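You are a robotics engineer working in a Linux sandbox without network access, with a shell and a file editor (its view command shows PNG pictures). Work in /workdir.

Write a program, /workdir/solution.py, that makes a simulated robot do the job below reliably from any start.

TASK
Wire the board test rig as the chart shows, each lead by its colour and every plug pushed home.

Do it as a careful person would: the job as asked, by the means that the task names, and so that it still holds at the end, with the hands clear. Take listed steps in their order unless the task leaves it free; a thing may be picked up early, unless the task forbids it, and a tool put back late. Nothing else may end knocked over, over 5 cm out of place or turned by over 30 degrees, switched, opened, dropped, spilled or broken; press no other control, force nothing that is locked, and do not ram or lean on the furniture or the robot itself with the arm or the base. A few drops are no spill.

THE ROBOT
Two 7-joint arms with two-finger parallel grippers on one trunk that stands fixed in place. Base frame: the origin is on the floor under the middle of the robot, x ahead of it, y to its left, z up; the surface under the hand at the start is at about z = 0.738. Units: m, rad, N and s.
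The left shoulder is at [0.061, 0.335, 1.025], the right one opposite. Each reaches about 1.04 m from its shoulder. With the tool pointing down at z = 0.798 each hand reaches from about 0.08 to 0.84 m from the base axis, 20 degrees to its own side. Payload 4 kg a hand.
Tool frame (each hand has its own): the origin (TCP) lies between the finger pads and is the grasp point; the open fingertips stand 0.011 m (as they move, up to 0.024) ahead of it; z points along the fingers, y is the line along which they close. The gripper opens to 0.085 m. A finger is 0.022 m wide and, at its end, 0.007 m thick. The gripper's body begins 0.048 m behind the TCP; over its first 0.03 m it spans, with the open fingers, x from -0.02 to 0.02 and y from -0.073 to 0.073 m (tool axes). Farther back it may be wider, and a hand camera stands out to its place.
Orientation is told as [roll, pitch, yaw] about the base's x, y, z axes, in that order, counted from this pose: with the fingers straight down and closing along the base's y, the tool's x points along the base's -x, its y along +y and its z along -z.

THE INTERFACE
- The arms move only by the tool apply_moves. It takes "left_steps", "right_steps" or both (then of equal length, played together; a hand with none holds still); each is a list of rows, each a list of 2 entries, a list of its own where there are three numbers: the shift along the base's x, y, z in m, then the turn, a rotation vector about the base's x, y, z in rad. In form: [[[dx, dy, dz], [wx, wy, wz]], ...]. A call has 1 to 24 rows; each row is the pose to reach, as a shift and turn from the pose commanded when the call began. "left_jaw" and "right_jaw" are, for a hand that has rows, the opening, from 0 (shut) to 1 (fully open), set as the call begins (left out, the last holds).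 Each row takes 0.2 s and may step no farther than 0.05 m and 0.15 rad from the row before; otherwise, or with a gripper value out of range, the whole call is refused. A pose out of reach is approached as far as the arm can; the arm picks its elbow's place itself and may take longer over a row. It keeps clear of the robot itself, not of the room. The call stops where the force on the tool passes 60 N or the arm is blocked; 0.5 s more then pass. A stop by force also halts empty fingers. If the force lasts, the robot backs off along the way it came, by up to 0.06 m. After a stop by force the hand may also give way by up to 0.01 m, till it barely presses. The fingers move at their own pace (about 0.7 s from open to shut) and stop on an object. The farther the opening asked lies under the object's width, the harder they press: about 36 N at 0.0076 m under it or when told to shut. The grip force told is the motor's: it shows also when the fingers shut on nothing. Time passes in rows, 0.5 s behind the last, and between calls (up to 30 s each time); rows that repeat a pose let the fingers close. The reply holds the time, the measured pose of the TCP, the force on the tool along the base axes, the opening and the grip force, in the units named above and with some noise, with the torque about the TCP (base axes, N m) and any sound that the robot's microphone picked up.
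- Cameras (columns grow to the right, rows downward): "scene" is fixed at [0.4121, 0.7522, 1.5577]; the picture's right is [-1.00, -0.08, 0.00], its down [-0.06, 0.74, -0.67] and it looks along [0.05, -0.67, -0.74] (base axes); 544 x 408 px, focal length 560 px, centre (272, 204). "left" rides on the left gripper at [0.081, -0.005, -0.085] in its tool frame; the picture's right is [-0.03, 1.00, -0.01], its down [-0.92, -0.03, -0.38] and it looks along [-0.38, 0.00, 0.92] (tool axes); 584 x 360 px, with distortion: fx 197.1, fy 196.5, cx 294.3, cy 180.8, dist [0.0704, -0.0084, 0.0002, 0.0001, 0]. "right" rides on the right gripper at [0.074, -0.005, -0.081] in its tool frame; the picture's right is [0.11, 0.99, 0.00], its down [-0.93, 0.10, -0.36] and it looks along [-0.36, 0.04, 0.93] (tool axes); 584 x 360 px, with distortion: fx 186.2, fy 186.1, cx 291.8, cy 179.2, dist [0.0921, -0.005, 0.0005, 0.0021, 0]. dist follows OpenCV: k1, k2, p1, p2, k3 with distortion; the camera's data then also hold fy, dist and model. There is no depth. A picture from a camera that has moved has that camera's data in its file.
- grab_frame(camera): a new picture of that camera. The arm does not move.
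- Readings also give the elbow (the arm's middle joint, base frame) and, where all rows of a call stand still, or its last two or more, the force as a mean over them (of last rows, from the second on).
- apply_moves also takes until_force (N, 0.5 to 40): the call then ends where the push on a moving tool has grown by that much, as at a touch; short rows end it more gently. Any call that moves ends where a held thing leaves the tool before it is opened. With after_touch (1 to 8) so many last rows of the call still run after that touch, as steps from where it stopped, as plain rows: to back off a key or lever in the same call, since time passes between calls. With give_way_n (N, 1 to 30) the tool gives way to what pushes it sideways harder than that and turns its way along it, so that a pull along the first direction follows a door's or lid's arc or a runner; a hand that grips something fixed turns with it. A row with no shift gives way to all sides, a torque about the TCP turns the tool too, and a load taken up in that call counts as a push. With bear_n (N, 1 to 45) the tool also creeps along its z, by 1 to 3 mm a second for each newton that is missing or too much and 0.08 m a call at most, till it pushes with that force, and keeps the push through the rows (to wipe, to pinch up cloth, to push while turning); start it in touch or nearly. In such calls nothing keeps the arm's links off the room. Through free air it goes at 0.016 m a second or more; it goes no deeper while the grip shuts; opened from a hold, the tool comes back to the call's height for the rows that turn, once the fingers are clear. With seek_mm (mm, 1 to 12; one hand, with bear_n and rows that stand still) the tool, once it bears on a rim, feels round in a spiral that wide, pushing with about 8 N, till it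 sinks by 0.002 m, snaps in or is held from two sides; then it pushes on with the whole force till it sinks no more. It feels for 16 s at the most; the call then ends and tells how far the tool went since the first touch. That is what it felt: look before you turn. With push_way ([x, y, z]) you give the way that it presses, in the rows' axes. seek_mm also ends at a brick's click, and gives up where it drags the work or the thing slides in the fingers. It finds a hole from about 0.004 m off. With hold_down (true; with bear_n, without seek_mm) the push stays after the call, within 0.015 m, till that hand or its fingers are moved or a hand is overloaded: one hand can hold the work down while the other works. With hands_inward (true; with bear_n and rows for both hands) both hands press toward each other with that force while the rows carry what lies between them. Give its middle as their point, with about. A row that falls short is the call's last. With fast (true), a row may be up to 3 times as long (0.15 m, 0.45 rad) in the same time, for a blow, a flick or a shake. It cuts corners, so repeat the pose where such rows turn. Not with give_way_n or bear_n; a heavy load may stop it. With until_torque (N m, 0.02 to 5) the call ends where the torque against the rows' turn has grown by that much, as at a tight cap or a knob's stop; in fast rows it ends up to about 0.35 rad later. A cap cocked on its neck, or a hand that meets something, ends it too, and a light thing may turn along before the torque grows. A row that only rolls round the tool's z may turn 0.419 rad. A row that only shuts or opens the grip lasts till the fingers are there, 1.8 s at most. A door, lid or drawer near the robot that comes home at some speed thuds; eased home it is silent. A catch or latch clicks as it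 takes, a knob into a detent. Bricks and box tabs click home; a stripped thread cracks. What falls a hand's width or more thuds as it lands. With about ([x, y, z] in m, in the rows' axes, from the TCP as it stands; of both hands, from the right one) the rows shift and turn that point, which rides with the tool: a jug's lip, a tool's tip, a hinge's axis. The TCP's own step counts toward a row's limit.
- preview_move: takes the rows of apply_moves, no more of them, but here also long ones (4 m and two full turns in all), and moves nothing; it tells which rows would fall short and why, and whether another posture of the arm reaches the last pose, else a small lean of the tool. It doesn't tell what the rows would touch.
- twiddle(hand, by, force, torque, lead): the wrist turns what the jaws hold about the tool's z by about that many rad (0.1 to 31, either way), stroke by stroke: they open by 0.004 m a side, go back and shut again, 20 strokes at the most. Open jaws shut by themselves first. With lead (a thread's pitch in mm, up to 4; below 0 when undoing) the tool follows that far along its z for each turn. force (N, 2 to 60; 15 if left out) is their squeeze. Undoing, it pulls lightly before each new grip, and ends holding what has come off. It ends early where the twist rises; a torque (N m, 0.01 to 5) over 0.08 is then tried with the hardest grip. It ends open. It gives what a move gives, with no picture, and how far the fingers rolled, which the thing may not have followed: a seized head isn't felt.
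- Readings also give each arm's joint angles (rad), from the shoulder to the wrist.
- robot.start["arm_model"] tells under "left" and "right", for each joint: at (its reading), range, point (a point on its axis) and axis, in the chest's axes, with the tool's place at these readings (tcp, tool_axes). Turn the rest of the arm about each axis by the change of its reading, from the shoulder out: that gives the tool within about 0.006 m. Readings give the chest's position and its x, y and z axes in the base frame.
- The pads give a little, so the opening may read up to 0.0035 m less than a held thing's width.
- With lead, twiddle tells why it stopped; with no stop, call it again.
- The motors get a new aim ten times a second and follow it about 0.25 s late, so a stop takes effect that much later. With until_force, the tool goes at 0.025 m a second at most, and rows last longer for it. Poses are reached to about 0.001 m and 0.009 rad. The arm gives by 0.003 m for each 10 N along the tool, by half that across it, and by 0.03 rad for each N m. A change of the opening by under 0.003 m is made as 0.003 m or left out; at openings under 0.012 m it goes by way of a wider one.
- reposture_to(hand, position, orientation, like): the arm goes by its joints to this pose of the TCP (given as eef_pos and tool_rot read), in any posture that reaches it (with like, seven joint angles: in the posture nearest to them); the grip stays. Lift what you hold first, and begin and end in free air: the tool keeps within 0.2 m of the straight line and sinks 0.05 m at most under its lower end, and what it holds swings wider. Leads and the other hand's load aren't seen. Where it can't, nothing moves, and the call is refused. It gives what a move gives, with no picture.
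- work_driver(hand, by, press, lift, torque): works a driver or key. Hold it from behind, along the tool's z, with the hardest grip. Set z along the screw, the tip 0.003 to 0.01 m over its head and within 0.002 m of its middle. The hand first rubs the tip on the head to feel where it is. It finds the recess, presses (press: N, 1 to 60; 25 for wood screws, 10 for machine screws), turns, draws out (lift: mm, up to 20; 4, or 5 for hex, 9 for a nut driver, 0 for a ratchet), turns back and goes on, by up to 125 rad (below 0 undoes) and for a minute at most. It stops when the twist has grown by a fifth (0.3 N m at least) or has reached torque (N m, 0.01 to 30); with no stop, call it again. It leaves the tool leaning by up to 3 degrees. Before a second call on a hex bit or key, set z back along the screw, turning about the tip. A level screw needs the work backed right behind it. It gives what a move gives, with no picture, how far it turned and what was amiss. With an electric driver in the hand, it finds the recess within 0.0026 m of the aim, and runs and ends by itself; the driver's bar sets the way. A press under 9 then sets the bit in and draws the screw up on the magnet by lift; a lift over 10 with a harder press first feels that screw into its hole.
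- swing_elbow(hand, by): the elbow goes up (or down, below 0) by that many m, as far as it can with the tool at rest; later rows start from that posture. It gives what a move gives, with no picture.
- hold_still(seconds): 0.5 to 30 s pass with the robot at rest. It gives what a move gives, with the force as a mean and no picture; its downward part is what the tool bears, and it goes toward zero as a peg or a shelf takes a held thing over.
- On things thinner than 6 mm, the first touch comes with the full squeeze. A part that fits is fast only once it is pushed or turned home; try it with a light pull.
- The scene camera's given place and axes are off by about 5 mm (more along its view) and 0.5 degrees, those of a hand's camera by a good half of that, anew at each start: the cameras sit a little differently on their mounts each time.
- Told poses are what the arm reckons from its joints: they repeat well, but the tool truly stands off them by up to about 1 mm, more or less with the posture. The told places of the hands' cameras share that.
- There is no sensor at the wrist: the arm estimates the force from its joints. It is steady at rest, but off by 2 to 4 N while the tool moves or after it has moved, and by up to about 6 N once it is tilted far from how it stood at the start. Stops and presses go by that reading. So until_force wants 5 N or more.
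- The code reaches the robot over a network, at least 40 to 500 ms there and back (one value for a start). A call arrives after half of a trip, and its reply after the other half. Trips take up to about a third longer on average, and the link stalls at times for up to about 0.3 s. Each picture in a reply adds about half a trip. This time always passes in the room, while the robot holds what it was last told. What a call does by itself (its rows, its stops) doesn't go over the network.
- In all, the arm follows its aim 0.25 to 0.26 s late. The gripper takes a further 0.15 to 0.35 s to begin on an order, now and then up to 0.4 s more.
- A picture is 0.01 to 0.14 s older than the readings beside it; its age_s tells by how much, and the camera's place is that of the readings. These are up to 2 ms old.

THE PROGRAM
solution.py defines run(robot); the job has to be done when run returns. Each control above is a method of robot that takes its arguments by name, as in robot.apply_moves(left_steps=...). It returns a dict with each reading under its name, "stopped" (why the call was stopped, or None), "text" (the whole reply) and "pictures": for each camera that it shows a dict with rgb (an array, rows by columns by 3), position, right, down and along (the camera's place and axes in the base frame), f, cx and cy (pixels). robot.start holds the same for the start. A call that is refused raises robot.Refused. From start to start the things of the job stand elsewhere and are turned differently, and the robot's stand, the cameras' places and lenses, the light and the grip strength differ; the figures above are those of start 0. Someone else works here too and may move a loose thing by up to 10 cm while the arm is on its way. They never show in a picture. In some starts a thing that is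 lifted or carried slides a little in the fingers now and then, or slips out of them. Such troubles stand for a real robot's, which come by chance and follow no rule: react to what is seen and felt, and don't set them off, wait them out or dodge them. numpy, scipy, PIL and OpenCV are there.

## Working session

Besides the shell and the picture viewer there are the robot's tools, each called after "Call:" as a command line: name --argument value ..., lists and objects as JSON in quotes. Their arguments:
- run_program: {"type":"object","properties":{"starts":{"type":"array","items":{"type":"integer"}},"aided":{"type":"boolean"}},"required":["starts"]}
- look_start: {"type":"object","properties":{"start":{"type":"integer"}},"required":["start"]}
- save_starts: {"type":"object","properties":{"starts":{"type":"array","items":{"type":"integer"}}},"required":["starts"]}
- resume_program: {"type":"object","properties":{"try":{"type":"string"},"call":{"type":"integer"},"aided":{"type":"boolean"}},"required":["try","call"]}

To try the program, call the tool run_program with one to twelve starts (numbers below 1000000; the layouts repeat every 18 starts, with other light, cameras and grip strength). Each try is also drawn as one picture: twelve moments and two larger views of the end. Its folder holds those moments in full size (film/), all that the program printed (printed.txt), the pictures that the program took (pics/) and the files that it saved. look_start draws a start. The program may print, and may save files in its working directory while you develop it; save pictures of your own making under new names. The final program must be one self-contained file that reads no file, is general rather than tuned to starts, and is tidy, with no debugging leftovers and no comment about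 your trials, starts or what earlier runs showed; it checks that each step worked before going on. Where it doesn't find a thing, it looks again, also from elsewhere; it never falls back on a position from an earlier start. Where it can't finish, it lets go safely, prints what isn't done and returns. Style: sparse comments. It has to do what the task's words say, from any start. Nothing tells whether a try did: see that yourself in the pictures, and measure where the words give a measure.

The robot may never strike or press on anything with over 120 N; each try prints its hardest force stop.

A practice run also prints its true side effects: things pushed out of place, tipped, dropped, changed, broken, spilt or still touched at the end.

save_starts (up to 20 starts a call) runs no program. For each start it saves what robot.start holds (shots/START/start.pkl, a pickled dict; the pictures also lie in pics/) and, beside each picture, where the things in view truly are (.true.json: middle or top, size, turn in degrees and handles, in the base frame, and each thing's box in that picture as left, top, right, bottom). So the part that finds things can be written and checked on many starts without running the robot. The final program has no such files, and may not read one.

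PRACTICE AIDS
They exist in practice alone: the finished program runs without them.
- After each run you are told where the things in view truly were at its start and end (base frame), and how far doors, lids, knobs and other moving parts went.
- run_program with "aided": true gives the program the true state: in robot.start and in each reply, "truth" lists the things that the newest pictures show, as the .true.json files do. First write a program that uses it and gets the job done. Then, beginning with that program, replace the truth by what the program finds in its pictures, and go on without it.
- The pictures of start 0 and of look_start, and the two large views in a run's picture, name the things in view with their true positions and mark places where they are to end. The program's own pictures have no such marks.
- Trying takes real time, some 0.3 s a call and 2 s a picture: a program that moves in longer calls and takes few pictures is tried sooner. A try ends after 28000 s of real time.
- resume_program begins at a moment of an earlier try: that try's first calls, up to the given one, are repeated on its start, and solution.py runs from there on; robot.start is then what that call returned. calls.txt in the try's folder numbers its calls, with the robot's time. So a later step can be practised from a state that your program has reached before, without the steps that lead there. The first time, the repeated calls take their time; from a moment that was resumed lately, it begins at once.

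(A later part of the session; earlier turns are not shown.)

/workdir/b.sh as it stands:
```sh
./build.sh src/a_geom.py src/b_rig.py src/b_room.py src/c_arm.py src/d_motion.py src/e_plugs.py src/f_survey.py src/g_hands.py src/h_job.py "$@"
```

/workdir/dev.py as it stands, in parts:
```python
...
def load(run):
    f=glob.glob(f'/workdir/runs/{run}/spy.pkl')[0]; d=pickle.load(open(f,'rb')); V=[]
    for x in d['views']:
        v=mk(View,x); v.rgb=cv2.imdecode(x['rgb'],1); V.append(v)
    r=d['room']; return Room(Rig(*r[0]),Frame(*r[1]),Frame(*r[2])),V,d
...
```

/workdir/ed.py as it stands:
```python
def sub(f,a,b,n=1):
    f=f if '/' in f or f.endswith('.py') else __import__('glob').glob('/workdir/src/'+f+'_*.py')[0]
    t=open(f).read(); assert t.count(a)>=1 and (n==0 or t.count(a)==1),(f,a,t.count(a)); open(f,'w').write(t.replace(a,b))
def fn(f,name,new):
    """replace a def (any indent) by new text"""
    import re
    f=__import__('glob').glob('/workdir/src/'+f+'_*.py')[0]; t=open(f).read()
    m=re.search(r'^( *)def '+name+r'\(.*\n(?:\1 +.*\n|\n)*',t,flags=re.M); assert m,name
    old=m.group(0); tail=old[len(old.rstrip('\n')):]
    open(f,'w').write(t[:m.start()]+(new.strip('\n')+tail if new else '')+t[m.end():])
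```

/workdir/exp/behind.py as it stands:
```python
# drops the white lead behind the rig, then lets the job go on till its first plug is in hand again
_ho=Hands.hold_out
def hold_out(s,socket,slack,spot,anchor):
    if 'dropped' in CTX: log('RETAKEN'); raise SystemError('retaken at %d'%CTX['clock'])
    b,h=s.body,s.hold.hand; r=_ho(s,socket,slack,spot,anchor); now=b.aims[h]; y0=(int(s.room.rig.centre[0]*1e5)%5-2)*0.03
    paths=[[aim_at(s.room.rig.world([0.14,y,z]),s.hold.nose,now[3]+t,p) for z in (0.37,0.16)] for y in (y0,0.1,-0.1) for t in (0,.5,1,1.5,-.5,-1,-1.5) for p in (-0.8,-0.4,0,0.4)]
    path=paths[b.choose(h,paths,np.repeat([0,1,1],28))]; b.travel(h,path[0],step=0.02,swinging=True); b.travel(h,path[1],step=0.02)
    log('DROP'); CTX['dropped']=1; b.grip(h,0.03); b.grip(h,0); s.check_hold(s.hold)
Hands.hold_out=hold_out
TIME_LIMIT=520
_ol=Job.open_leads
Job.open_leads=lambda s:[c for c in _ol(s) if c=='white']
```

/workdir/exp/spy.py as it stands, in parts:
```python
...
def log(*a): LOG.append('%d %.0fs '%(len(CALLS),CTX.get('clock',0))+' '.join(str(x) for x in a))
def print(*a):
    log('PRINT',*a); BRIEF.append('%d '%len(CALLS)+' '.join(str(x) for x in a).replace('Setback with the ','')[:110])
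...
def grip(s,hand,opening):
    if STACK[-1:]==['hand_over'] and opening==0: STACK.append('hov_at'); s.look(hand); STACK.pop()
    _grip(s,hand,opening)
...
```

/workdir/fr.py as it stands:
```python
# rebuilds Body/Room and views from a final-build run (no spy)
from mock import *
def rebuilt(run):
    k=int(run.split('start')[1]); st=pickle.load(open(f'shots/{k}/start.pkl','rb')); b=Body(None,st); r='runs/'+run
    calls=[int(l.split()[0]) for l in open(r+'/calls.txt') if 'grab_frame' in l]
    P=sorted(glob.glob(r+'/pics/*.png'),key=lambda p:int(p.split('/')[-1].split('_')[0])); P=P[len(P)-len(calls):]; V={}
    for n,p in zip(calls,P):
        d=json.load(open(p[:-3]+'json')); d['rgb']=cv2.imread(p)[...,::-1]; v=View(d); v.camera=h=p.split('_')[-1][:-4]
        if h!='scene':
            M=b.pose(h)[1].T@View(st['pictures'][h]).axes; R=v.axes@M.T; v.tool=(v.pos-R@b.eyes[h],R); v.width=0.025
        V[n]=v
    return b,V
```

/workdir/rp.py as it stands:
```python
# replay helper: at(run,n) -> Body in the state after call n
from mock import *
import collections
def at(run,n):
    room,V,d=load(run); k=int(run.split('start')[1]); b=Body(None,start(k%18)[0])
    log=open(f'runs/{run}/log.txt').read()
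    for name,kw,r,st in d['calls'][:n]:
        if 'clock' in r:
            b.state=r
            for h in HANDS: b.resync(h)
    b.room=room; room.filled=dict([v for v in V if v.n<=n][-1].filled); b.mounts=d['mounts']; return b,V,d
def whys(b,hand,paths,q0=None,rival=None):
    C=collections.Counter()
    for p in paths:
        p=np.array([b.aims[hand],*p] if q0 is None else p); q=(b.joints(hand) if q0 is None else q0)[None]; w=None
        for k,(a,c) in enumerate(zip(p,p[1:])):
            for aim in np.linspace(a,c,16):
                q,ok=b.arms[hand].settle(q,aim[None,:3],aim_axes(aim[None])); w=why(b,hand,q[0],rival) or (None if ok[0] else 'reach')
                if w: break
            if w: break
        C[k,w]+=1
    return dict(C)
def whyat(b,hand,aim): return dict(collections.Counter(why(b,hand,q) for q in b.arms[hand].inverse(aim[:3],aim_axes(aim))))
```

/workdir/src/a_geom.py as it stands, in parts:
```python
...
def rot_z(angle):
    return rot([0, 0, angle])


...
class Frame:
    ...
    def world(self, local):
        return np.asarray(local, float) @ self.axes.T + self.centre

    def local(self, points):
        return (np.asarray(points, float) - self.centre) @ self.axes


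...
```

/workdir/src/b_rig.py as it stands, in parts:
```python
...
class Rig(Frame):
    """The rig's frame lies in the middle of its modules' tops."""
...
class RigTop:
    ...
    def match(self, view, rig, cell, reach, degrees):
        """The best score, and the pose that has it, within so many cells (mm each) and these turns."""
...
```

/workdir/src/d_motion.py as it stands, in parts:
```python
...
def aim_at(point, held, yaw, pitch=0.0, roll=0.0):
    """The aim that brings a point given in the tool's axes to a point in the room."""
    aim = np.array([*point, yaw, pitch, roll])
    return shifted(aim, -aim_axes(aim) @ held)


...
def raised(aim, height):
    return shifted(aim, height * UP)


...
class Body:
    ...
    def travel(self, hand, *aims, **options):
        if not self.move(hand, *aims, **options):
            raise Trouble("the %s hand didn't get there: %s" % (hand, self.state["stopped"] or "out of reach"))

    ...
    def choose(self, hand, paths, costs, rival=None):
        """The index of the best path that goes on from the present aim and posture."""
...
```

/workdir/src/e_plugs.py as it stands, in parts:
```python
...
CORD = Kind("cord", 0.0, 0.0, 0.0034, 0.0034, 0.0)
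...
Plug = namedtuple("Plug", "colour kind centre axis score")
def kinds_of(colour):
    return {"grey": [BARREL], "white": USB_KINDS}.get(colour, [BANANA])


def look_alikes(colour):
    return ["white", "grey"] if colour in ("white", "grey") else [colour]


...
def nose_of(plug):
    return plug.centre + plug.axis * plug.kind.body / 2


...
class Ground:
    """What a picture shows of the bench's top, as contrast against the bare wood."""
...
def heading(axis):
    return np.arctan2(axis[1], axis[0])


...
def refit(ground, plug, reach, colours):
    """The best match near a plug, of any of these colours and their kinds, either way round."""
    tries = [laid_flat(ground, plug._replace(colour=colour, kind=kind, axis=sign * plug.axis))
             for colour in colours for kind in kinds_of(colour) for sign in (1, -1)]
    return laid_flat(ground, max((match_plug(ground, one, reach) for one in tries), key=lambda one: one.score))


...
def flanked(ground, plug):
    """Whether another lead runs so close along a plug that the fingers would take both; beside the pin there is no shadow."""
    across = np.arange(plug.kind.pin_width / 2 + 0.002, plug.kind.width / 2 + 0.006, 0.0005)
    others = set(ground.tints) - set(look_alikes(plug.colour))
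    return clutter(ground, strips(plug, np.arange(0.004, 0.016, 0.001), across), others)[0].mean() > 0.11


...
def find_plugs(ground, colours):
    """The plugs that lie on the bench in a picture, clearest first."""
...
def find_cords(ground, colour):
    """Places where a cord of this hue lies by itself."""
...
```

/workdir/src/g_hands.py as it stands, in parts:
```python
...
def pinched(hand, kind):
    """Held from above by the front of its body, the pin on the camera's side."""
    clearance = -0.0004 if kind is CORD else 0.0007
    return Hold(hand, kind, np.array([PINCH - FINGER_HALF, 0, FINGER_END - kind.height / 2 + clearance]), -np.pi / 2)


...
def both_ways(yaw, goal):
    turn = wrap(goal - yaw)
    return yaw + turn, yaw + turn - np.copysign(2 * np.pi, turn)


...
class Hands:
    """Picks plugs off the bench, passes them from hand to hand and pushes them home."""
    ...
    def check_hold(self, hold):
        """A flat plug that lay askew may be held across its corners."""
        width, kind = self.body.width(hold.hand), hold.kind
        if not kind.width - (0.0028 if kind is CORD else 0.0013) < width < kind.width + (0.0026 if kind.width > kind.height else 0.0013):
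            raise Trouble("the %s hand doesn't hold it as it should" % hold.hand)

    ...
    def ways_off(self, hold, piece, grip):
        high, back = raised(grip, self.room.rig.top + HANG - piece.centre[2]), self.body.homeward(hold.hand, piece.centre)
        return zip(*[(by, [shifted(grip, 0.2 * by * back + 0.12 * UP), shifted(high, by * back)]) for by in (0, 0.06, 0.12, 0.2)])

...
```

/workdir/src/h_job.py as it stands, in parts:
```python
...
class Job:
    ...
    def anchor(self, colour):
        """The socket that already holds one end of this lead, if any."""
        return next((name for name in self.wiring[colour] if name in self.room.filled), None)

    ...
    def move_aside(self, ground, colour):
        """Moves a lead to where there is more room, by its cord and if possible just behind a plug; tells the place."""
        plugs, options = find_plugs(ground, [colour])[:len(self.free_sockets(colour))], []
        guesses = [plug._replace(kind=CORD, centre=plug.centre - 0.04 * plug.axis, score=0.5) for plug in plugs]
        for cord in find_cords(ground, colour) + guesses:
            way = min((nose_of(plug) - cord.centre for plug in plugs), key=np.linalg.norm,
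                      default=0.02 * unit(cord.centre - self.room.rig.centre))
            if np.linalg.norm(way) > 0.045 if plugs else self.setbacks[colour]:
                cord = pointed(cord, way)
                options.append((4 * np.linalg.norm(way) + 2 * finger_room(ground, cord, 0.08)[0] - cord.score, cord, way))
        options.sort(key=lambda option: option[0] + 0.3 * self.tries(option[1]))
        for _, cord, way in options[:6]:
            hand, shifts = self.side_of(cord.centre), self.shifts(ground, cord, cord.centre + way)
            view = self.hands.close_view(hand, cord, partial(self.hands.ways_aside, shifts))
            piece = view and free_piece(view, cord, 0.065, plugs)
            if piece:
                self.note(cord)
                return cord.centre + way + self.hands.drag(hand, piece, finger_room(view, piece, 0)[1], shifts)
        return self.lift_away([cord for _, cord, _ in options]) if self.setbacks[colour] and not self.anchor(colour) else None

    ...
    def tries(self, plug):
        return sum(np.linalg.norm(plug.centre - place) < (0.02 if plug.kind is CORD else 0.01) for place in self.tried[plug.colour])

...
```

View /workdir/tmp/a.png

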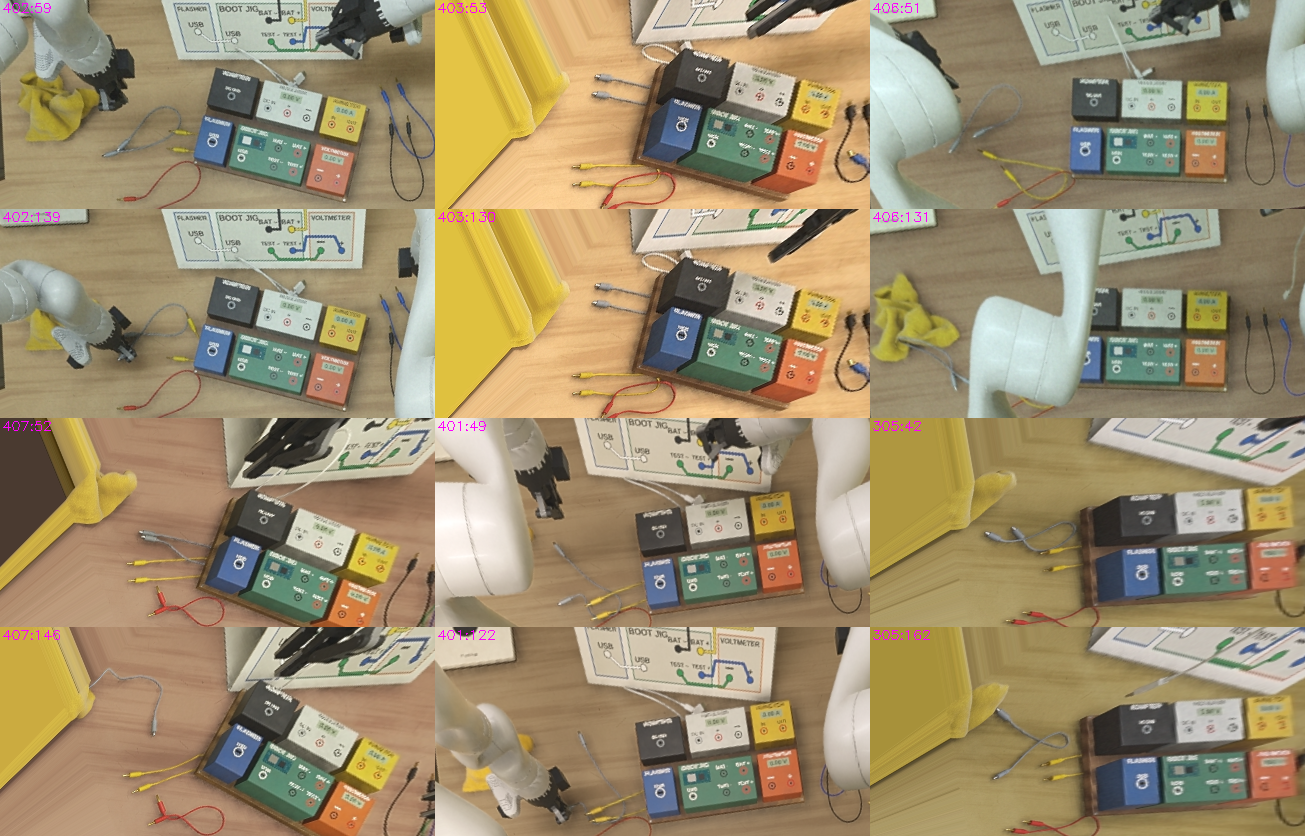

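```bash
cd /workdir
cat > tmp/e.py <<'E'
from ed import *
sub('h','''        for _, cord, way in options[:6]:
''','''        may_lift = self.setbacks[colour] and not self.anchor(colour)
        for _, cord, way in [option for option in options if not (may_lift and self.tries(option[1]))][:6]:
''')
sub('h','if self.setbacks[colour] and not self.anchor(colour) else None','if may_lift else None')
E
PYTHONPATH=$PYTHONPATH:.:src python3 tmp/e.py; sed -n '/def move_aside/,/def note/p' src/h_job.py
cat > tmp/t7.py <<'E'
from rp import *
for s in (402,403,407,401):
    room,V,d=load(f'063_start{s}'); room.pale=d['pale']; print('==',s,room.rig.local(room.chart.centre).round(3))
    for v in [v for v in V if v.camera!='scene' and v.n>56 and v.tag in('look_around','fetch_near','clear_rig')][:12 if s!=407 else 30]:
        g=Ground(v,room); F=[p for p in find_plugs(g,['white'])+find_cords(g,'white') if room.rig.local(p.centre)[0]>0.1 and abs(room.rig.local(p.centre)[1])<0.25]
        if F: print(v.n,v.tag,[(p.kind.name[0],*(room.rig.local(p.centre)[:2]*1000).round().astype(int).tolist(),round(np.degrees(heading(p.axis)-room.rig.yaw))) for p in F][:7])
E
PYTHONPATH=$PYTHONPATH:.:src python3 tmp/t7.py
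```

```text
    def move_aside(self, ground, colour):
        """Moves a lead to where there is more room, by its cord and if possible just behind a plug; tells the place."""
        plugs, options = find_plugs(ground, [colour])[:len(self.free_sockets(colour))], []
        guesses = [plug._replace(kind=CORD, centre=plug.centre - 0.04 * plug.axis, score=0.5) for plug in plugs]
        for cord in find_cords(ground, colour) + guesses:
            way = min((nose_of(plug) - cord.centre for plug in plugs), key=np.linalg.norm,
                      default=0.02 * unit(cord.centre - self.room.rig.centre))
            if np.linalg.norm(way) > 0.045 if plugs else self.setbacks[colour]:
                cord = pointed(cord, way)
                options.append((4 * np.linalg.norm(way) + 2 * finger_room(ground, cord, 0.08)[0] - cord.score, cord, way))
        options.sort(key=lambda option: option[0] + 0.3 * self.tries(option[1]))
        may_lift = self.setbacks[colour] and not self.anchor(colour)
        for _, cord, way in [option for option in options if not (may_lift and self.tries(option[1]))][:6]:
            hand, shifts = self.side_of(cord.centre), self.shifts(ground, cord, cord.centre + way)
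            view = self.hands.close_view(hand, cord, partial(self.hands.ways_aside, shifts))
            piece = view and free_piece(view, cord, 0.065, plugs)
            if piece:
                self.note(cord)
                return cord.centre + way + self.hands.drag(hand, piece, finger_room(view, piece, 0)[1], shifts)
        return self.lift_away([cord for _, cord, _ in options]) if may_lift else None

    def lift_away(self, guesses):
        """Lifts a lead out of a tight place by one of these pieces and lays it on the open bench; tells the place."""
        room = self.room
        for guess, sign in product(guesses, (1, -1)):
            guess, hand = pointed(guess, sign * room.rig.axes[:, 0]), self.body.nearest(guess.centre)
            park(self.body, other(hand), guess.centre)
            view = room.from_plugs(nose_of(guess)) > 0.02 and self.hands.close_view(hand, guess, self.hands.ways_off)
            piece = view and free_piece(view, guess, 0.2)
            if piece and room.from_plugs(nose_of(piece)) > 0.02:
                self.note(guess)
                self.hands.lift_off(hand, piece, finger_room(view, piece, 0)[1])
                self.loose_ends[self.colour] = room.rig.world([0, 0.3 * SIDES[hand], 0])
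                self.lay_aside()
                return self.loose_ends[self.colour]
        return None

    def note(self, plug):
== 402 [ 0.157  0.068 -0.05 ]
67 clear_rig [('w', 143, -8, -33)]
108 fetch_near [('s', 376, 228, 90)]
125 clear_rig [('w', 143, -8, -31)]
== 403 [ 0.213  0.04  -0.05 ]
77 look_around [('s', 119, 52, -98), ('c', 117, 201, 67)]
83 fetch_near [('s', 118, 59, -106), ('c', 128, 90, 67), ('c', 124, 132, 112)]
== 407 [ 0.196  0.01  -0.05 ]
123 look_around [('w', 349, 200, 115)]
125 look_around [('s', 518, -30, -43)]
131 fetch_near [('s', 506, -91, 94)]
== 401 [ 0.173  0.07  -0.05 ]
57 clear_rig [('s', 136, 34, -99), ('c', 151, 101, 52)]
108 clear_rig [('s', 136, 33, -99), ('c', 148, 97, 52)]
```

```bash
cd /workdir && cat > exp/behind.py <<'E'
# drops the white lead behind (or, in layouts 0 and 1, on) the rig; only lift_away may fetch it; ends when its first plug is in hand again
_ho=Hands.hold_out
def hold_out(s,socket,slack,spot,anchor):
    if 'dropped' in CTX: log('RETAKEN'); raise SystemError('retaken at %d'%CTX['clock'])
    b,h=s.body,s.hold.hand; r=_ho(s,socket,slack,spot,anchor); now=b.aims[h]; c=s.room.rig.centre; x=0.04 if c[0]>0.495 and c[1]<0.07 else 0.15
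    paths=[[aim_at(s.room.rig.world([x,y+dy,z]),s.hold.nose,now[3]+t,p) for dy,z in ((0,0.37),(-0.03,0.28),(-0.15,0.12))] for y in (0.15,0.08,0) for t in (0,.5,1,1.5,-.5,-1,-1.5) for p in (-0.8,-0.4,0,0.4)]
    path=paths[b.choose(h,paths,np.repeat([0,1,2],28))]; b.travel(h,path[0],step=0.02,swinging=True); b.travel(h,*path[1:],step=0.02)
    log('DROP'); CTX['dropped']=1; b.grip(h,0.03); b.grip(h,0); s.check_hold(s.hold)
Hands.hold_out=hold_out
TIME_LIMIT=520
_ol=Job.open_leads
Job.open_leads=lambda s:[c for c in _ol(s) if c=='white']
stuck=lambda:'dropped' in CTX and 'lifted' not in CTX
_lo=Hands.lift_off
def lift_off(s,*a): _lo(s,*a); CTX['lifted']=1
Hands.lift_off=lift_off
_tp=Job.try_plug; Job.try_plug=lambda s,g:not stuck() and _tp(s,g)
_sh=Job.shifts; Job.shifts=lambda s,*a:[(0,np.array([2.,0,0]))] if stuck() else _sh(s,*a)
def ingap(p): l=CTX['Body'].room.rig.local(p.centre); return not stuck() or l[2]>-0.01 or 0.11<l[0]<0.25 and abs(l[1])<0.24
_fc,_fp=find_cords,find_plugs
find_cords=lambda *a:[p for p in _fc(*a) if ingap(p)]; find_plugs=lambda *a:[p for p in _fp(*a) if ingap(p)]
E
bash b.sh exp/spy.py exp/behind.py
```

```text
(no output)
```

Call:
run_program --starts '[408,403,406,306,307]'

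```text
start 408: the program ran to its end; ended at 523 s after 173 calls; force stops 0; side effects: none; picture: runs/064_start408/film.png
truly, at the start (base frame, m): grey test lead middle [0.578, 0.288, 0.744]; grey barrel plug middle [0.556, 0.357, 0.744], turned 18.0 degrees; grey barrel plug middle [0.504, 0.382, 0.744], turned 41.0 degrees; red test lead middle [0.324, 0.252, 0.742]; red banana plug middle [0.353, 0.371, 0.744], turned -11.0 degrees; red banana plug middle [0.366, 0.332, 0.744], turned 165.0 degrees; yellow test lead middle [0.438, 0.325, 0.742]; yellow banana plug middle [0.416, 0.449, 0.744], turned 27.0 degrees; yellow banana plug middle [0.445, 0.4, 0.744], turned -158.0 degrees; black test lead middle [0.365, -0.26, 0.742]; black banana plug middle [0.476, -0.276, 0.744], turned -102.0 degrees; black banana plug middle [0.459, -0.298, 0.744], turned 82.0 degrees; blue test lead middle [0.244, -0.374, 0.744]; blue banana plug middle [0.363, -0.367, 0.744], turned 116.0 degrees; blue banana plug middle [0.308, -0.373, 0.744], turned 139.0 degrees; green test lead middle [0.366, -0.494, 0.742]
truly, at the end (base frame, m): grey test lead middle [0.656, -0.101, 0.758]; grey barrel plug middle [0.592, -0.023, 0.744], turned -7.0 degrees; grey barrel plug middle [0.646, -0.016, 0.744], turned -162.0 degrees; red test lead middle [0.324, 0.252, 0.742]; red banana plug middle [0.353, 0.371, 0.744], turned -11.0 degrees; red banana plug middle [0.366, 0.332, 0.744], turned 165.0 degrees; yellow test lead middle [0.438, 0.325, 0.742]; yellow banana plug middle [0.416, 0.449, 0.744], turned 27.0 degrees; yellow banana plug middle [0.445, 0.4, 0.744], turned -158.0 degrees; black test lead middle [0.365, -0.26, 0.742]; black banana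 plug middle [0.476, -0.276, 0.744], turned -102.0 degrees; black banana plug middle [0.459, -0.298, 0.744], turned 82.0 degrees; blue test lead middle [0.244, -0.374, 0.744]; blue banana plug middle [0.363, -0.367, 0.744], turned 116.0 degrees; blue banana plug middle [0.308, -0.373, 0.744], turned 139.0 degrees; green test lead middle [0.366, -0.494, 0.742]
SystemError: time 
3 setbacks, 523 s sim, 587 s real

start 403: the program ran to its end; ended at 318 s after 96 calls; force stops 0; side effects: rig white lead b is still touched; picture: runs/064_start403/film.png
truly, at the start (base frame, m): grey test lead middle [0.55, 0.32, 0.752]; grey barrel plug middle [0.548, 0.427, 0.755], turned -11.0 degrees; grey barrel plug middle [0.588, 0.42, 0.755], turned 172.0 degrees; red test lead middle [0.334, 0.319, 0.754]; red banana plug middle [0.283, 0.408, 0.755], turned 28.0 degrees; red banana plug middle [0.301, 0.413, 0.755], turned -52.0 degrees; yellow test lead middle [0.366, 0.359, 0.753]; yellow banana plug middle [0.344, 0.467, 0.755], turned 3.0 degrees; yellow banana plug middle [0.384, 0.468, 0.755], turned -178.0 degrees; black test lead middle [0.414, -0.172, 0.753]; black banana plug middle [0.517, -0.153, 0.755], turned -87.0 degrees; black banana plug middle [0.521, -0.193, 0.755], turned 96.0 degrees; blue test lead middle [0.306, -0.274, 0.751]; blue banana plug middle [0.406, -0.166, 0.755], turned 143.0 degrees; blue banana plug middle [0.393, -0.317, 0.755], turned 105.0 degrees; green test lead middle [0.459, -0.255, 0.753]
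truly, at the end (base frame, m): grey test lead middle [0.55, 0.32, 0.752]; grey barrel plug middle [0.548, 0.427, 0.755], turned -11.0 degrees; grey barrel plug middle [0.588, 0.42, 0.755], turned 172.0 degrees; red test lead middle [0.334, 0.319, 0.754]; red banana plug middle [0.283, 0.408, 0.755], turned 29.0 degrees; red banana plug middle [0.301, 0.413, 0.755], turned -35.0 degrees; yellow test lead middle [0.366, 0.359, 0.753]; yellow banana plug middle [0.344, 0.467, 0.755], turned 2.0 degrees; yellow banana plug middle [0.384, 0.468, 0.755], turned -178.0 degrees; black test lead middle [0.414, -0.172, 0.753]; black banana plug middle [0.517, -0.153, 0.755], turned -87.0 degrees; black banana plug middle [0.521, -0.193, 0.755], turned 96.0 degrees; blue test lead middle [0.306, -0.274, 0.751]; blue banana plug middle [0.406, -0.166, 0.755], turned 143.0 degrees; blue banana plug middle [0.393, -0.317, 0.755], turned 105.0 degrees; green test lead middle [0.459, -0.256, 0.753]
SystemError: retaken at 317 
2 setbacks, 317 s sim, 357 s real

start 406: the program ran to its end; ended at 494 s after 172 calls; force stops 0; side effects: none; picture: runs/064_start406/film.png
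truly, at the start (base frame, m): grey test lead middle [0.568, 0.454, 0.736]; grey barrel plug middle [0.51, 0.489, 0.738], turned 29.0 degrees; grey barrel plug middle [0.479, 0.546, 0.738], turned -124.0 degrees; red test lead middle [0.379, 0.335, 0.736]; red banana plug middle [0.31, 0.422, 0.738], turned 38.0 degrees; red banana plug middle [0.346, 0.44, 0.738], turned -157.0 degrees; yellow test lead middle [0.409, 0.352, 0.737]; yellow banana plug middle [0.421, 0.422, 0.738], turned -46.0 degrees; yellow banana plug middle [0.465, 0.472, 0.738], turned -24.0 degrees; black test lead middle [0.463, -0.162, 0.736]; black banana plug middle [0.567, -0.133, 0.738], turned -83.0 degrees; black banana plug middle [0.572, -0.173, 0.738], turned 98.0 degrees; blue test lead middle [0.458, -0.252, 0.736]; blue banana plug middle [0.561, -0.213, 0.738], turned 118.0 degrees; blue banana plug middle [0.562, -0.282, 0.738], turned -111.0 degrees; green test lead middle [0.443, -0.433, 0.736]
truly, at the end (base frame, m): grey test lead middle [0.568, 0.454, 0.736]; grey barrel plug middle [0.51, 0.489, 0.738], turned 29.0 degrees; grey barrel plug middle [0.479, 0.546, 0.738], turned -124.0 degrees; red test lead middle [0.379, 0.335, 0.736]; red banana plug middle [0.31, 0.422, 0.738], turned 38.0 degrees; red banana plug middle [0.346, 0.44, 0.738], turned -157.0 degrees; yellow test lead middle [0.409, 0.352, 0.737]; yellow banana plug middle [0.421, 0.422, 0.738], turned -46.0 degrees; yellow banana plug middle [0.465, 0.472, 0.738], turned -24.0 degrees; black test lead middle [0.463, -0.162, 0.736]; black banana plug middle [0.567, -0.133, 0.738], turned -83.0 degrees; black banana plug middle [0.572, -0.173, 0.738], turned -83.0 degrees; blue test lead middle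 [0.458, -0.252, 0.736]; blue banana plug middle [0.561, -0.213, 0.738], turned 118.0 degrees; blue banana plug middle [0.562, -0.282, 0.738], turned -111.0 degrees; green test lead middle [0.443, -0.433, 0.736]
172 Not done: the white lead isn't in FLASHER USB and JIG USB. 
11 setbacks, 494 s sim, 590 s real

start 306: the program ran to its end; ended at 448 s after 157 calls; force stops 0; side effects: none; picture: runs/064_start306/film.png
truly, at the start (base frame, m): grey test lead middle [0.74, 0.143, 0.74]; grey barrel plug middle [0.714, 0.243, 0.743], turned 8.0 degrees; grey barrel plug middle [0.756, 0.246, 0.743], turned -24.0 degrees; red test lead middle [0.442, 0.235, 0.74]; red banana plug middle [0.465, 0.342, 0.743], turned -21.0 degrees; red banana plug middle [0.503, 0.327, 0.743], turned 159.0 degrees; yellow test lead middle [0.542, 0.289, 0.74]; yellow banana plug middle [0.638, 0.359, 0.743], turned 102.0 degrees; yellow banana plug middle [0.631, 0.317, 0.742], turned -90.0 degrees; black test lead middle [0.407, -0.288, 0.74]; black banana plug middle [0.517, -0.289, 0.743], turned -104.0 degrees; black banana plug middle [0.506, -0.328, 0.743], turned 76.0 degrees; blue test lead middle [0.412, -0.465, 0.744]; blue banana plug middle [0.486, -0.409, 0.743], turned -60.0 degrees; blue banana plug middle [0.541, -0.472, 0.743], turned 140.0 degrees; green test lead middle [0.319, -0.481, 0.74]
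truly, at the end (base frame, m): grey test lead middle [0.74, 0.143, 0.74]; grey barrel plug middle [0.714, 0.243, 0.743], turned 8.0 degrees; grey barrel plug middle [0.756, 0.246, 0.743], turned -24.0 degrees; red test lead middle [0.442, 0.235, 0.74]; red banana plug middle [0.465, 0.342, 0.743], turned -21.0 degrees; red banana plug middle [0.503, 0.327, 0.743], turned 159.0 degrees; yellow test lead middle [0.542, 0.289, 0.74]; yellow banana plug middle [0.638, 0.359, 0.743], turned 102.0 degrees; yellow banana plug middle [0.631, 0.317, 0.742], turned -90.0 degrees; black test lead middle [0.407, -0.288, 0.74]; black banana plug middle [0.517, -0.289, 0.743], turned -104.0 degrees; black banana plug middle [0.506, -0.328, 0.743], turned 76.0 degrees; blue test lead middle [0.408, -0.447, 0.742]; blue banana plug middle [0.486, -0.409, 0.743], turned -59.0 degrees; blue banana plug middle [0.493, -0.374, 0.743], turned -56.0 degrees; green test lead middle [0.319, -0.481, 0.74]
157 Not done: the white lead isn't in FLASHER USB and JIG USB. 
11 setbacks, 448 s sim, 534 s real

start 307: the program ran to its end; ended at 226 s after 83 calls; force stops 0; side effects: rig white lead a is still touched; picture: runs/064_start307/film.png
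truly, at the start (base frame, m): grey test lead middle [0.552, 0.323, 0.745]; grey barrel plug middle [0.528, 0.422, 0.747], turned -18.0 degrees; grey barrel plug middle [0.628, 0.419, 0.747], turned -56.0 degrees; red test lead middle [0.394, 0.324, 0.746]; red banana plug middle [0.392, 0.423, 0.747], turned -6.0 degrees; red banana plug middle [0.373, 0.427, 0.747], turned -1.0 degrees; yellow test lead middle [0.458, 0.338, 0.745]; yellow banana plug middle [0.468, 0.423, 0.747], turned -28.0 degrees; yellow banana plug middle [0.493, 0.455, 0.747], turned 159.0 degrees; black test lead middle [0.404, -0.205, 0.745]; black banana plug middle [0.515, -0.198, 0.747], turned -100.0 degrees; black banana plug middle [0.507, -0.237, 0.747], turned 80.0 degrees; blue test lead middle [0.356, -0.273, 0.745]; blue banana plug middle [0.463, -0.263, 0.747], turned -102.0 degrees; blue banana plug middle [0.456, -0.338, 0.747], turned 60.0 degrees; green test lead middle [0.32, -0.462, 0.745]
truly, at the end (base frame, m): grey test lead middle [0.552, 0.323, 0.745]; grey barrel plug middle [0.528, 0.422, 0.747], turned -18.0 degrees; grey barrel plug middle [0.628, 0.419, 0.747], turned 158.0 degrees; red test lead middle [0.394, 0.324, 0.746]; red banana plug middle [0.392, 0.423, 0.747], turned -6.0 degrees; red banana plug middle [0.373, 0.427, 0.747], turned -1.0 degrees; yellow test lead middle [0.458, 0.338, 0.745]; yellow banana plug middle [0.468, 0.423, 0.747], turned -27.0 degrees; yellow banana plug middle [0.493, 0.455, 0.747], turned 159.0 degrees; black test lead middle [0.404, -0.205, 0.745]; black banana plug middle [0.515, -0.198, 0.747], turned -100.0 degrees; black banana plug middle [0.507, -0.237, 0.747], turned 80.0 degrees; blue test lead middle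 [0.356, -0.273, 0.745]; blue banana plug middle [0.463, -0.263, 0.747], turned -102.0 degrees; blue banana plug middle [0.456, -0.338, 0.747], turned 60.0 degrees; green test lead middle [0.32, -0.462, 0.745]
SystemError: retaken at 225 
2 setbacks, 226 s sim, 278 s real
```

```bash
cd /workdir && cp old/final_b.py solution.py; r=$(ls runs | tail -1 | cut -c1-3); for s in 408 403 406 306 307; do echo "== $s"; grep -E "PRINT|DROP|RETAKEN| drag | lift_off | pick |lay_aside|fetch_near|Error" runs/${r}_start$s/log.txt | grep -v "'\]\|Not done" | sed 's/Setback with the white lead://; s/  */ /g' | uniq -f2 | tail -n +4 | head -14 | cut -c1-120; done
```

```text
== 408
63 151s fetch_near [ 0.5474 -0.262 0.7464] white
85 226s fetch_near [ 0.5479 -0.2588 0.7464] white
103 292s fetch_near [ 0.5343 -0.2578 0.7464] white
124 351s PRINT no plug can be taken.
136 380s fetch_near [ 0.5475 -0.2621 0.7464] white
158 457s fetch_near [ 0.5475 -0.2597 0.7464] white
 if CTX.get('clock',0)>TIME_LIMIT: raise SystemError('time')
SystemError: time
 if CTX.get('clock',0)>TIME_LIMIT: raise SystemError('time')
SystemError: time
== 403
67 182s fetch_near [0.6424 0.0052 0.7532] white
75 228s lift_off left white/cord3 [0.5985 0.1025 0.7532] hd75 s0.84 0.0174
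79 254s lay_aside
91 290s pick left white/slim6 [0.3506 0.5637 0.7575] hd23 s0.93 0.0205 
95 317s RETAKEN
SystemError: retaken at 317
== 406
73 183s fetch_near [0.6445 0.1513 0.7396] white
87 231s PRINT no plug can be taken.
107 289s fetch_near [0.6444 0.1509 0.7396] white
121 336s PRINT no plug can be taken.
143 411s fetch_near [0.6444 0.1512 0.7396] white
157 462s PRINT no plug can be taken.
== 306
74 190s fetch_near [0.6834 0.0924 0.7445] white
79 214s lift_off left white/cord3 [0.6817 0.087 0.7402] hd68 s0.87 0.0174
80 214s PRINT the left arm finds no clear way on.
92 239s fetch_near [0.7167 0.1913 0.7402] white
102 279s fetch_near [0.6828 0.0896 0.7445] white
109 305s fetch_near [0.6933 0.0884 0.7402] white
114 329s lift_off left white/cord3 [0.6815 0.0865 0.7402] hd68 s0.86 0.0174
115 329s PRINT the left arm finds no clear way on.
137 392s fetch_near [0.6598 0.0405 0.7445] white
142 417s lift_off left white/cord3 [0.6733 0.0687 0.7402] hd60 s0.84 0.0174
143 417s PRINT the left arm finds no clear way on.
== 307
60 144s lift_off left white/wide16 [0.5447 0.1539 0.7965] hd51 s0.88 0.03
64 166s lay_aside
78 200s pick left white/slim12 [0.5554 0.3671 0.7455] hd-58 s0.90 0.026 
82 226s RETAKEN
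SystemError: retaken at 225
```

```bash
cd /workdir && grep -v "'\]" runs/064_start408/log.txt | head -14 | cut -c1-150; grep "'pick'\]" runs/064_start408/log.txt | head -2 | cut -c1-200; sed -n '/^74 /,/^80 /p' runs/064_start306/log.txt | cut -c1-130 | tail -8
cat > tmp/t8.py <<'E'
from rp import *
np.set_printoptions(precision=3,suppress=True,linewidth=200)
room,V,d=load('064_start408'); room.pale=d['pale']; print(room.pale); ims=[]
for v in [v for v in V if v.camera!='scene' and v.tag in('look_around','close_view')][:4]:
    g=Ground(v,room); print(v.n,v.tag,v.camera)
    for p in find_plugs(g,['white','grey']): print('   ',p.colour,p.kind.name,p.centre,[round(float(refit(g,p,0.005,[c]).score),2) for c in('white','grey')])
    ims.append(cv2.resize(v.rgb[...,::-1],None,fx=.56,fy=.56))
b,V=pickle.load(open('tmp/s408.pkl','rb'))
for n in (34,36,38,84,134,189,244,300,302,304,307,313,321,325):
    g=Ground(V[n],b.room); print(n,[(p.colour,round(float(p.centre[1]),2),[round(float(refit(g,p,0.005,[c]).score),2) for c in('white','grey')]) for p in find_plugs(g,['white','grey'])])
b,V,d=at('064_start306',79); H=Hands(b); p=Plug('white',CORD,np.array([0.6817,0.087,0.7402]),rot_z(np.radians(68))[:,0],1); hold=pinched('left',CORD); now=b.aims['left']
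grip=aim_at(nose_of(p),hold.nose,both_ways(now[3],heading(p.axis)+np.pi)[0]); print(whys(b,'left',[[raised(grip,now[2]-grip[2]),grip,*q] for q in list(H.ways_off(hold,p,grip))[1]]))
cv2.imwrite('tmp/a.png',np.hstack(ims))
E
PYTHONPATH=$PYTHONPATH:.:src python3 tmp/t8.py
```

```text
32 68s begin_lead
32 68s  look_around 
36 74s  take_plug  
36 74s   close_view left white/slim6 [0.5553 0.3547 0.7464] hd97 s0.64 
38 81s   pick left white/wide8 [0.556  0.352  0.7484] hd96 s0.73 0.0225 
41 88s    pull  [0.5544 0.3664 0.7948 4.8175 0.     0.    ] [0.583  0.3179 0.8656 4.6111 0.7    0.    ] [0.5985 0.4701 0.9944 4.6111 0.7    0.    ] [ 
42 111s  hand_over FLASHER USB [0.0348 0.0198 0.035 ]
45 121s DROP
49 124s PRINT Setback with the white lead: the left hand doesn't hold it as it should.
49 124s clear_hands
55 134s clear_rig
57 140s   rig [0.3 0.3] 0.0  
57 140s check_rig
59 144s   rig [0.3 0.2] 0.0  {'DC OUT': 0.95, 'DC IN': 0.97, 'REGULATOR +': 0.94, 'REGULATOR -': 0.94, 'AMMETER IN': 0.84, 'AMMETER OUT': 0.86, 'FLASH
41 88s   ['pick'] left [0.5545 0.3658 0.7652] F [ 2.3  1.2 -1.5] w 0.0096 
77 207s   move_aside  white
77 207s    close_view left white/cord3 [0.6809 0.0854 0.7402] hd-113 s0.86 
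77 207s    close_view left white/cord3 [0.6787 0.0807 0.7445] hd-117 s0.50 
77 207s    close_view left white/cord3 [0.6809 0.0854 0.7402] hd68 s0.86 
77 207s    close_view left white/cord3 [0.6809 0.0854 0.7402] hd-113 s0.86 
77 207s    close_view left white/cord3 [0.6787 0.0807 0.7445] hd63 s0.50 
79 214s    lift_off left white/cord3 [0.6817 0.087  0.7402] hd68 s0.87 0.0174
80 214s PRINT Setback with the white lead: the left arm finds no clear way on.
[ 0.345 -0.182 -0.292]
34 look_around left
    grey barrel [0.505 0.379 0.745] [0.73, 0.88]
    grey barrel [0.556 0.352 0.745] [0.66, 0.82]
36 look_around right
    white slim [ 0.548 -0.262  0.746] [0.91, 0.77]
    white wide [ 0.532 -0.256  0.748] [0.9, 0.78]
38 close_view left
    grey barrel [0.505 0.379 0.745] [0.83, 0.91]
    grey barrel [0.556 0.351 0.745] [0.74, 0.83]
61 look_around left
34 [('grey', 0.38, [0.74, 0.89]), ('grey', 0.35, [0.68, 0.82])]
36 [('white', -0.26, [0.91, 0.76]), ('white', -0.26, [0.9, 0.78]), ('grey', -0.37, [0.19, 0.53])]
38 []
84 [('grey', 0.38, [0.75, 0.89]), ('grey', 0.35, [0.69, 0.83])]
134 [('grey', 0.38, [0.75, 0.89]), ('grey', 0.35, [0.67, 0.81])]
189 [('grey', 0.38, [0.75, 0.89]), ('grey', 0.35, [0.67, 0.81])]
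244 [('grey', 0.38, [0.74, 0.89]), ('grey', 0.35, [0.67, 0.81])]
300 []
302 []
304 [('white', 0.05, [0.85, 0.68])]
307 []
313 []
321 []
325 []
{(1, 'room3'): 4}
```

View /workdir/tmp/a.png

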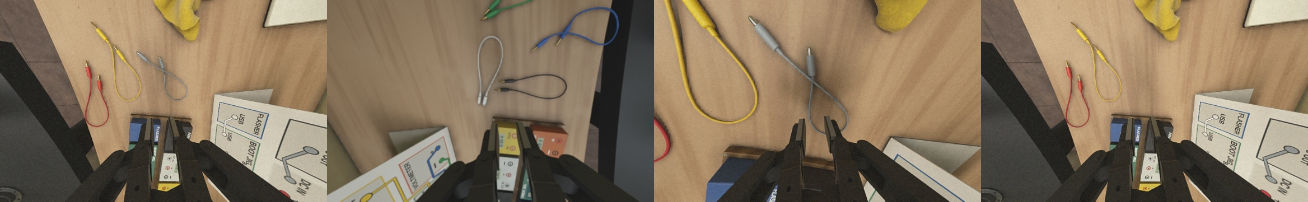

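```bash
cd /workdir && cat > wg.py <<'E'
# white/grey margins at real picks: close view, and the far view it was chosen from
from mock import *
import re
R=[]; runs=sorted(glob.glob('runs/04[3-7]*/spy.pkl')+glob.glob('runs/05[59]*/spy.pkl')+glob.glob('runs/06[034]*/spy.pkl'))[::-1]; t0=time.time()
for f in runs[int(sys.argv[1])::2]:
    if time.time()-t0>200: break
    run=f[5:-8]; room,V,d=load(run); room.pale=d['pale']
    for l in open(f'runs/{run}/log.txt'):
        m=re.match(r'(\d+) \d+s +pick (\w+) (white|grey)/([a-z]+)(\d+) \[(.*?)\] hd(-?\d+) s(\S+) (\S+) ?(.*)',l)
        if not m: continue
        n=int(m[1]); W=[v for v in V if v.n<=n and v.camera==m[2]]; c=np.array(m[6].split(),float); out=[]
        for v in (W[-1],[v for v in W if v.tag!='close_view'][-1]):
            room.rig=Rig(*v.rig); g=Ground(v,room); P=[p for p in find_plugs(g,['white','grey']) if np.linalg.norm(p.centre-c)<0.015]
            out.append((P[0].colour,round(float(P[0].score),2)) if P else (None,[round(float(p.score),2) for p in find_plugs(g,[m[3]]) if np.linalg.norm(p.centre-c)<0.015]))
        R.append((run,n,m[3],float(m[8]),*out))
print(len(R))
for r in R:
    if r[4][0]!=r[2] or r[5][0]!=r[2]: print(r)
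E
time (python3 wg.py 0 > tmp/w0.txt & python3 wg.py 1 > tmp/w1.txt; wait); cat tmp/w0.txt tmp/w1.txt
```

```text
19
('064_start408', 38, 'white', 0.73, ('grey', 0.83), ('grey', 0.81))
19
('059_start320', 532, 'grey', 0.91, ('white', 0.92), ('grey', 0.92))
real	4m8.361s
user	7m20.159s
sys	0m1.526s
```

```bash
cd /workdir && cat > wg.py <<'E'
# white/grey margins at real picks in the close view
from mock import *
import re
R=[]; runs=sorted(glob.glob('runs/04[3-7]*/spy.pkl')+glob.glob('runs/05[459]*/spy.pkl')+glob.glob('runs/06[034]*/spy.pkl'))[::-1]; t0=time.time()
for f in runs[int(sys.argv[1])::2]:
    if time.time()-t0>120: break
    run=f[5:-8]; room,V,d=load(run); room.pale=d['pale']
    for l in open(f'runs/{run}/log.txt'):
        m=re.match(r'(\d+) \d+s +pick (\w+) (white|grey)/([a-z]+)(\d+) \[(.*?)\] hd(-?\d+) s(\S+) (\S+) ?(.*)',l)
        if not m: continue
        n=int(m[1]); v=[v for v in V if v.n<=n and v.camera==m[2]][-1]; room.rig=Rig(*v.rig)
        kind=min([k for k in kinds_of(m[3]) if k.name==m[4]],key=lambda k:abs(k.width*1000-int(m[5])))
        p=Plug(m[3],kind,np.array(m[6].split(),float),rot_z(np.radians(int(m[7])))[:,0],float(m[8]))
        o=refit(Ground(v,room),p,0.005,set(look_alikes(m[3]))-{m[3]}); R.append((round(float(o.score-p.score),3),run[:3]+run[9:],n,m[3],p.score))
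print(len(R),*sorted(R)[::-1][:7],sep='\n')
E
time (python3 wg.py 0 > tmp/w0.txt & python3 wg.py 1 > tmp/w1.txt; wait); cat tmp/w0.txt tmp/w1.txt
```

```text
146
(0.095, '064408', 38, 'white', 0.73)
(0.01, '047131', 368, 'grey', 0.88)
(-0.007, '047131', 337, 'grey', 0.9)
(-0.01, '059319', 624, 'grey', 0.9)
(-0.01, '045100', 505, 'grey', 0.89)
(-0.015, '047124', 544, 'grey', 0.91)
(-0.021, '055171', 421, 'grey', 0.92)
144
(0.006, '059320', 532, 'grey', 0.91)
(0.003, '046105', 340, 'grey', 0.85)
(0.0, '047134', 440, 'grey', 0.87)
(-0.004, '046105', 368, 'grey', 0.88)
(-0.008, '059320', 472, 'grey', 0.9)
(-0.008, '047122', 312, 'grey', 0.89)
(-0.015, '047132', 386, 'grey', 0.81)
real	1m45.604s
user	3m7.684s
sys	0m5.361s
```

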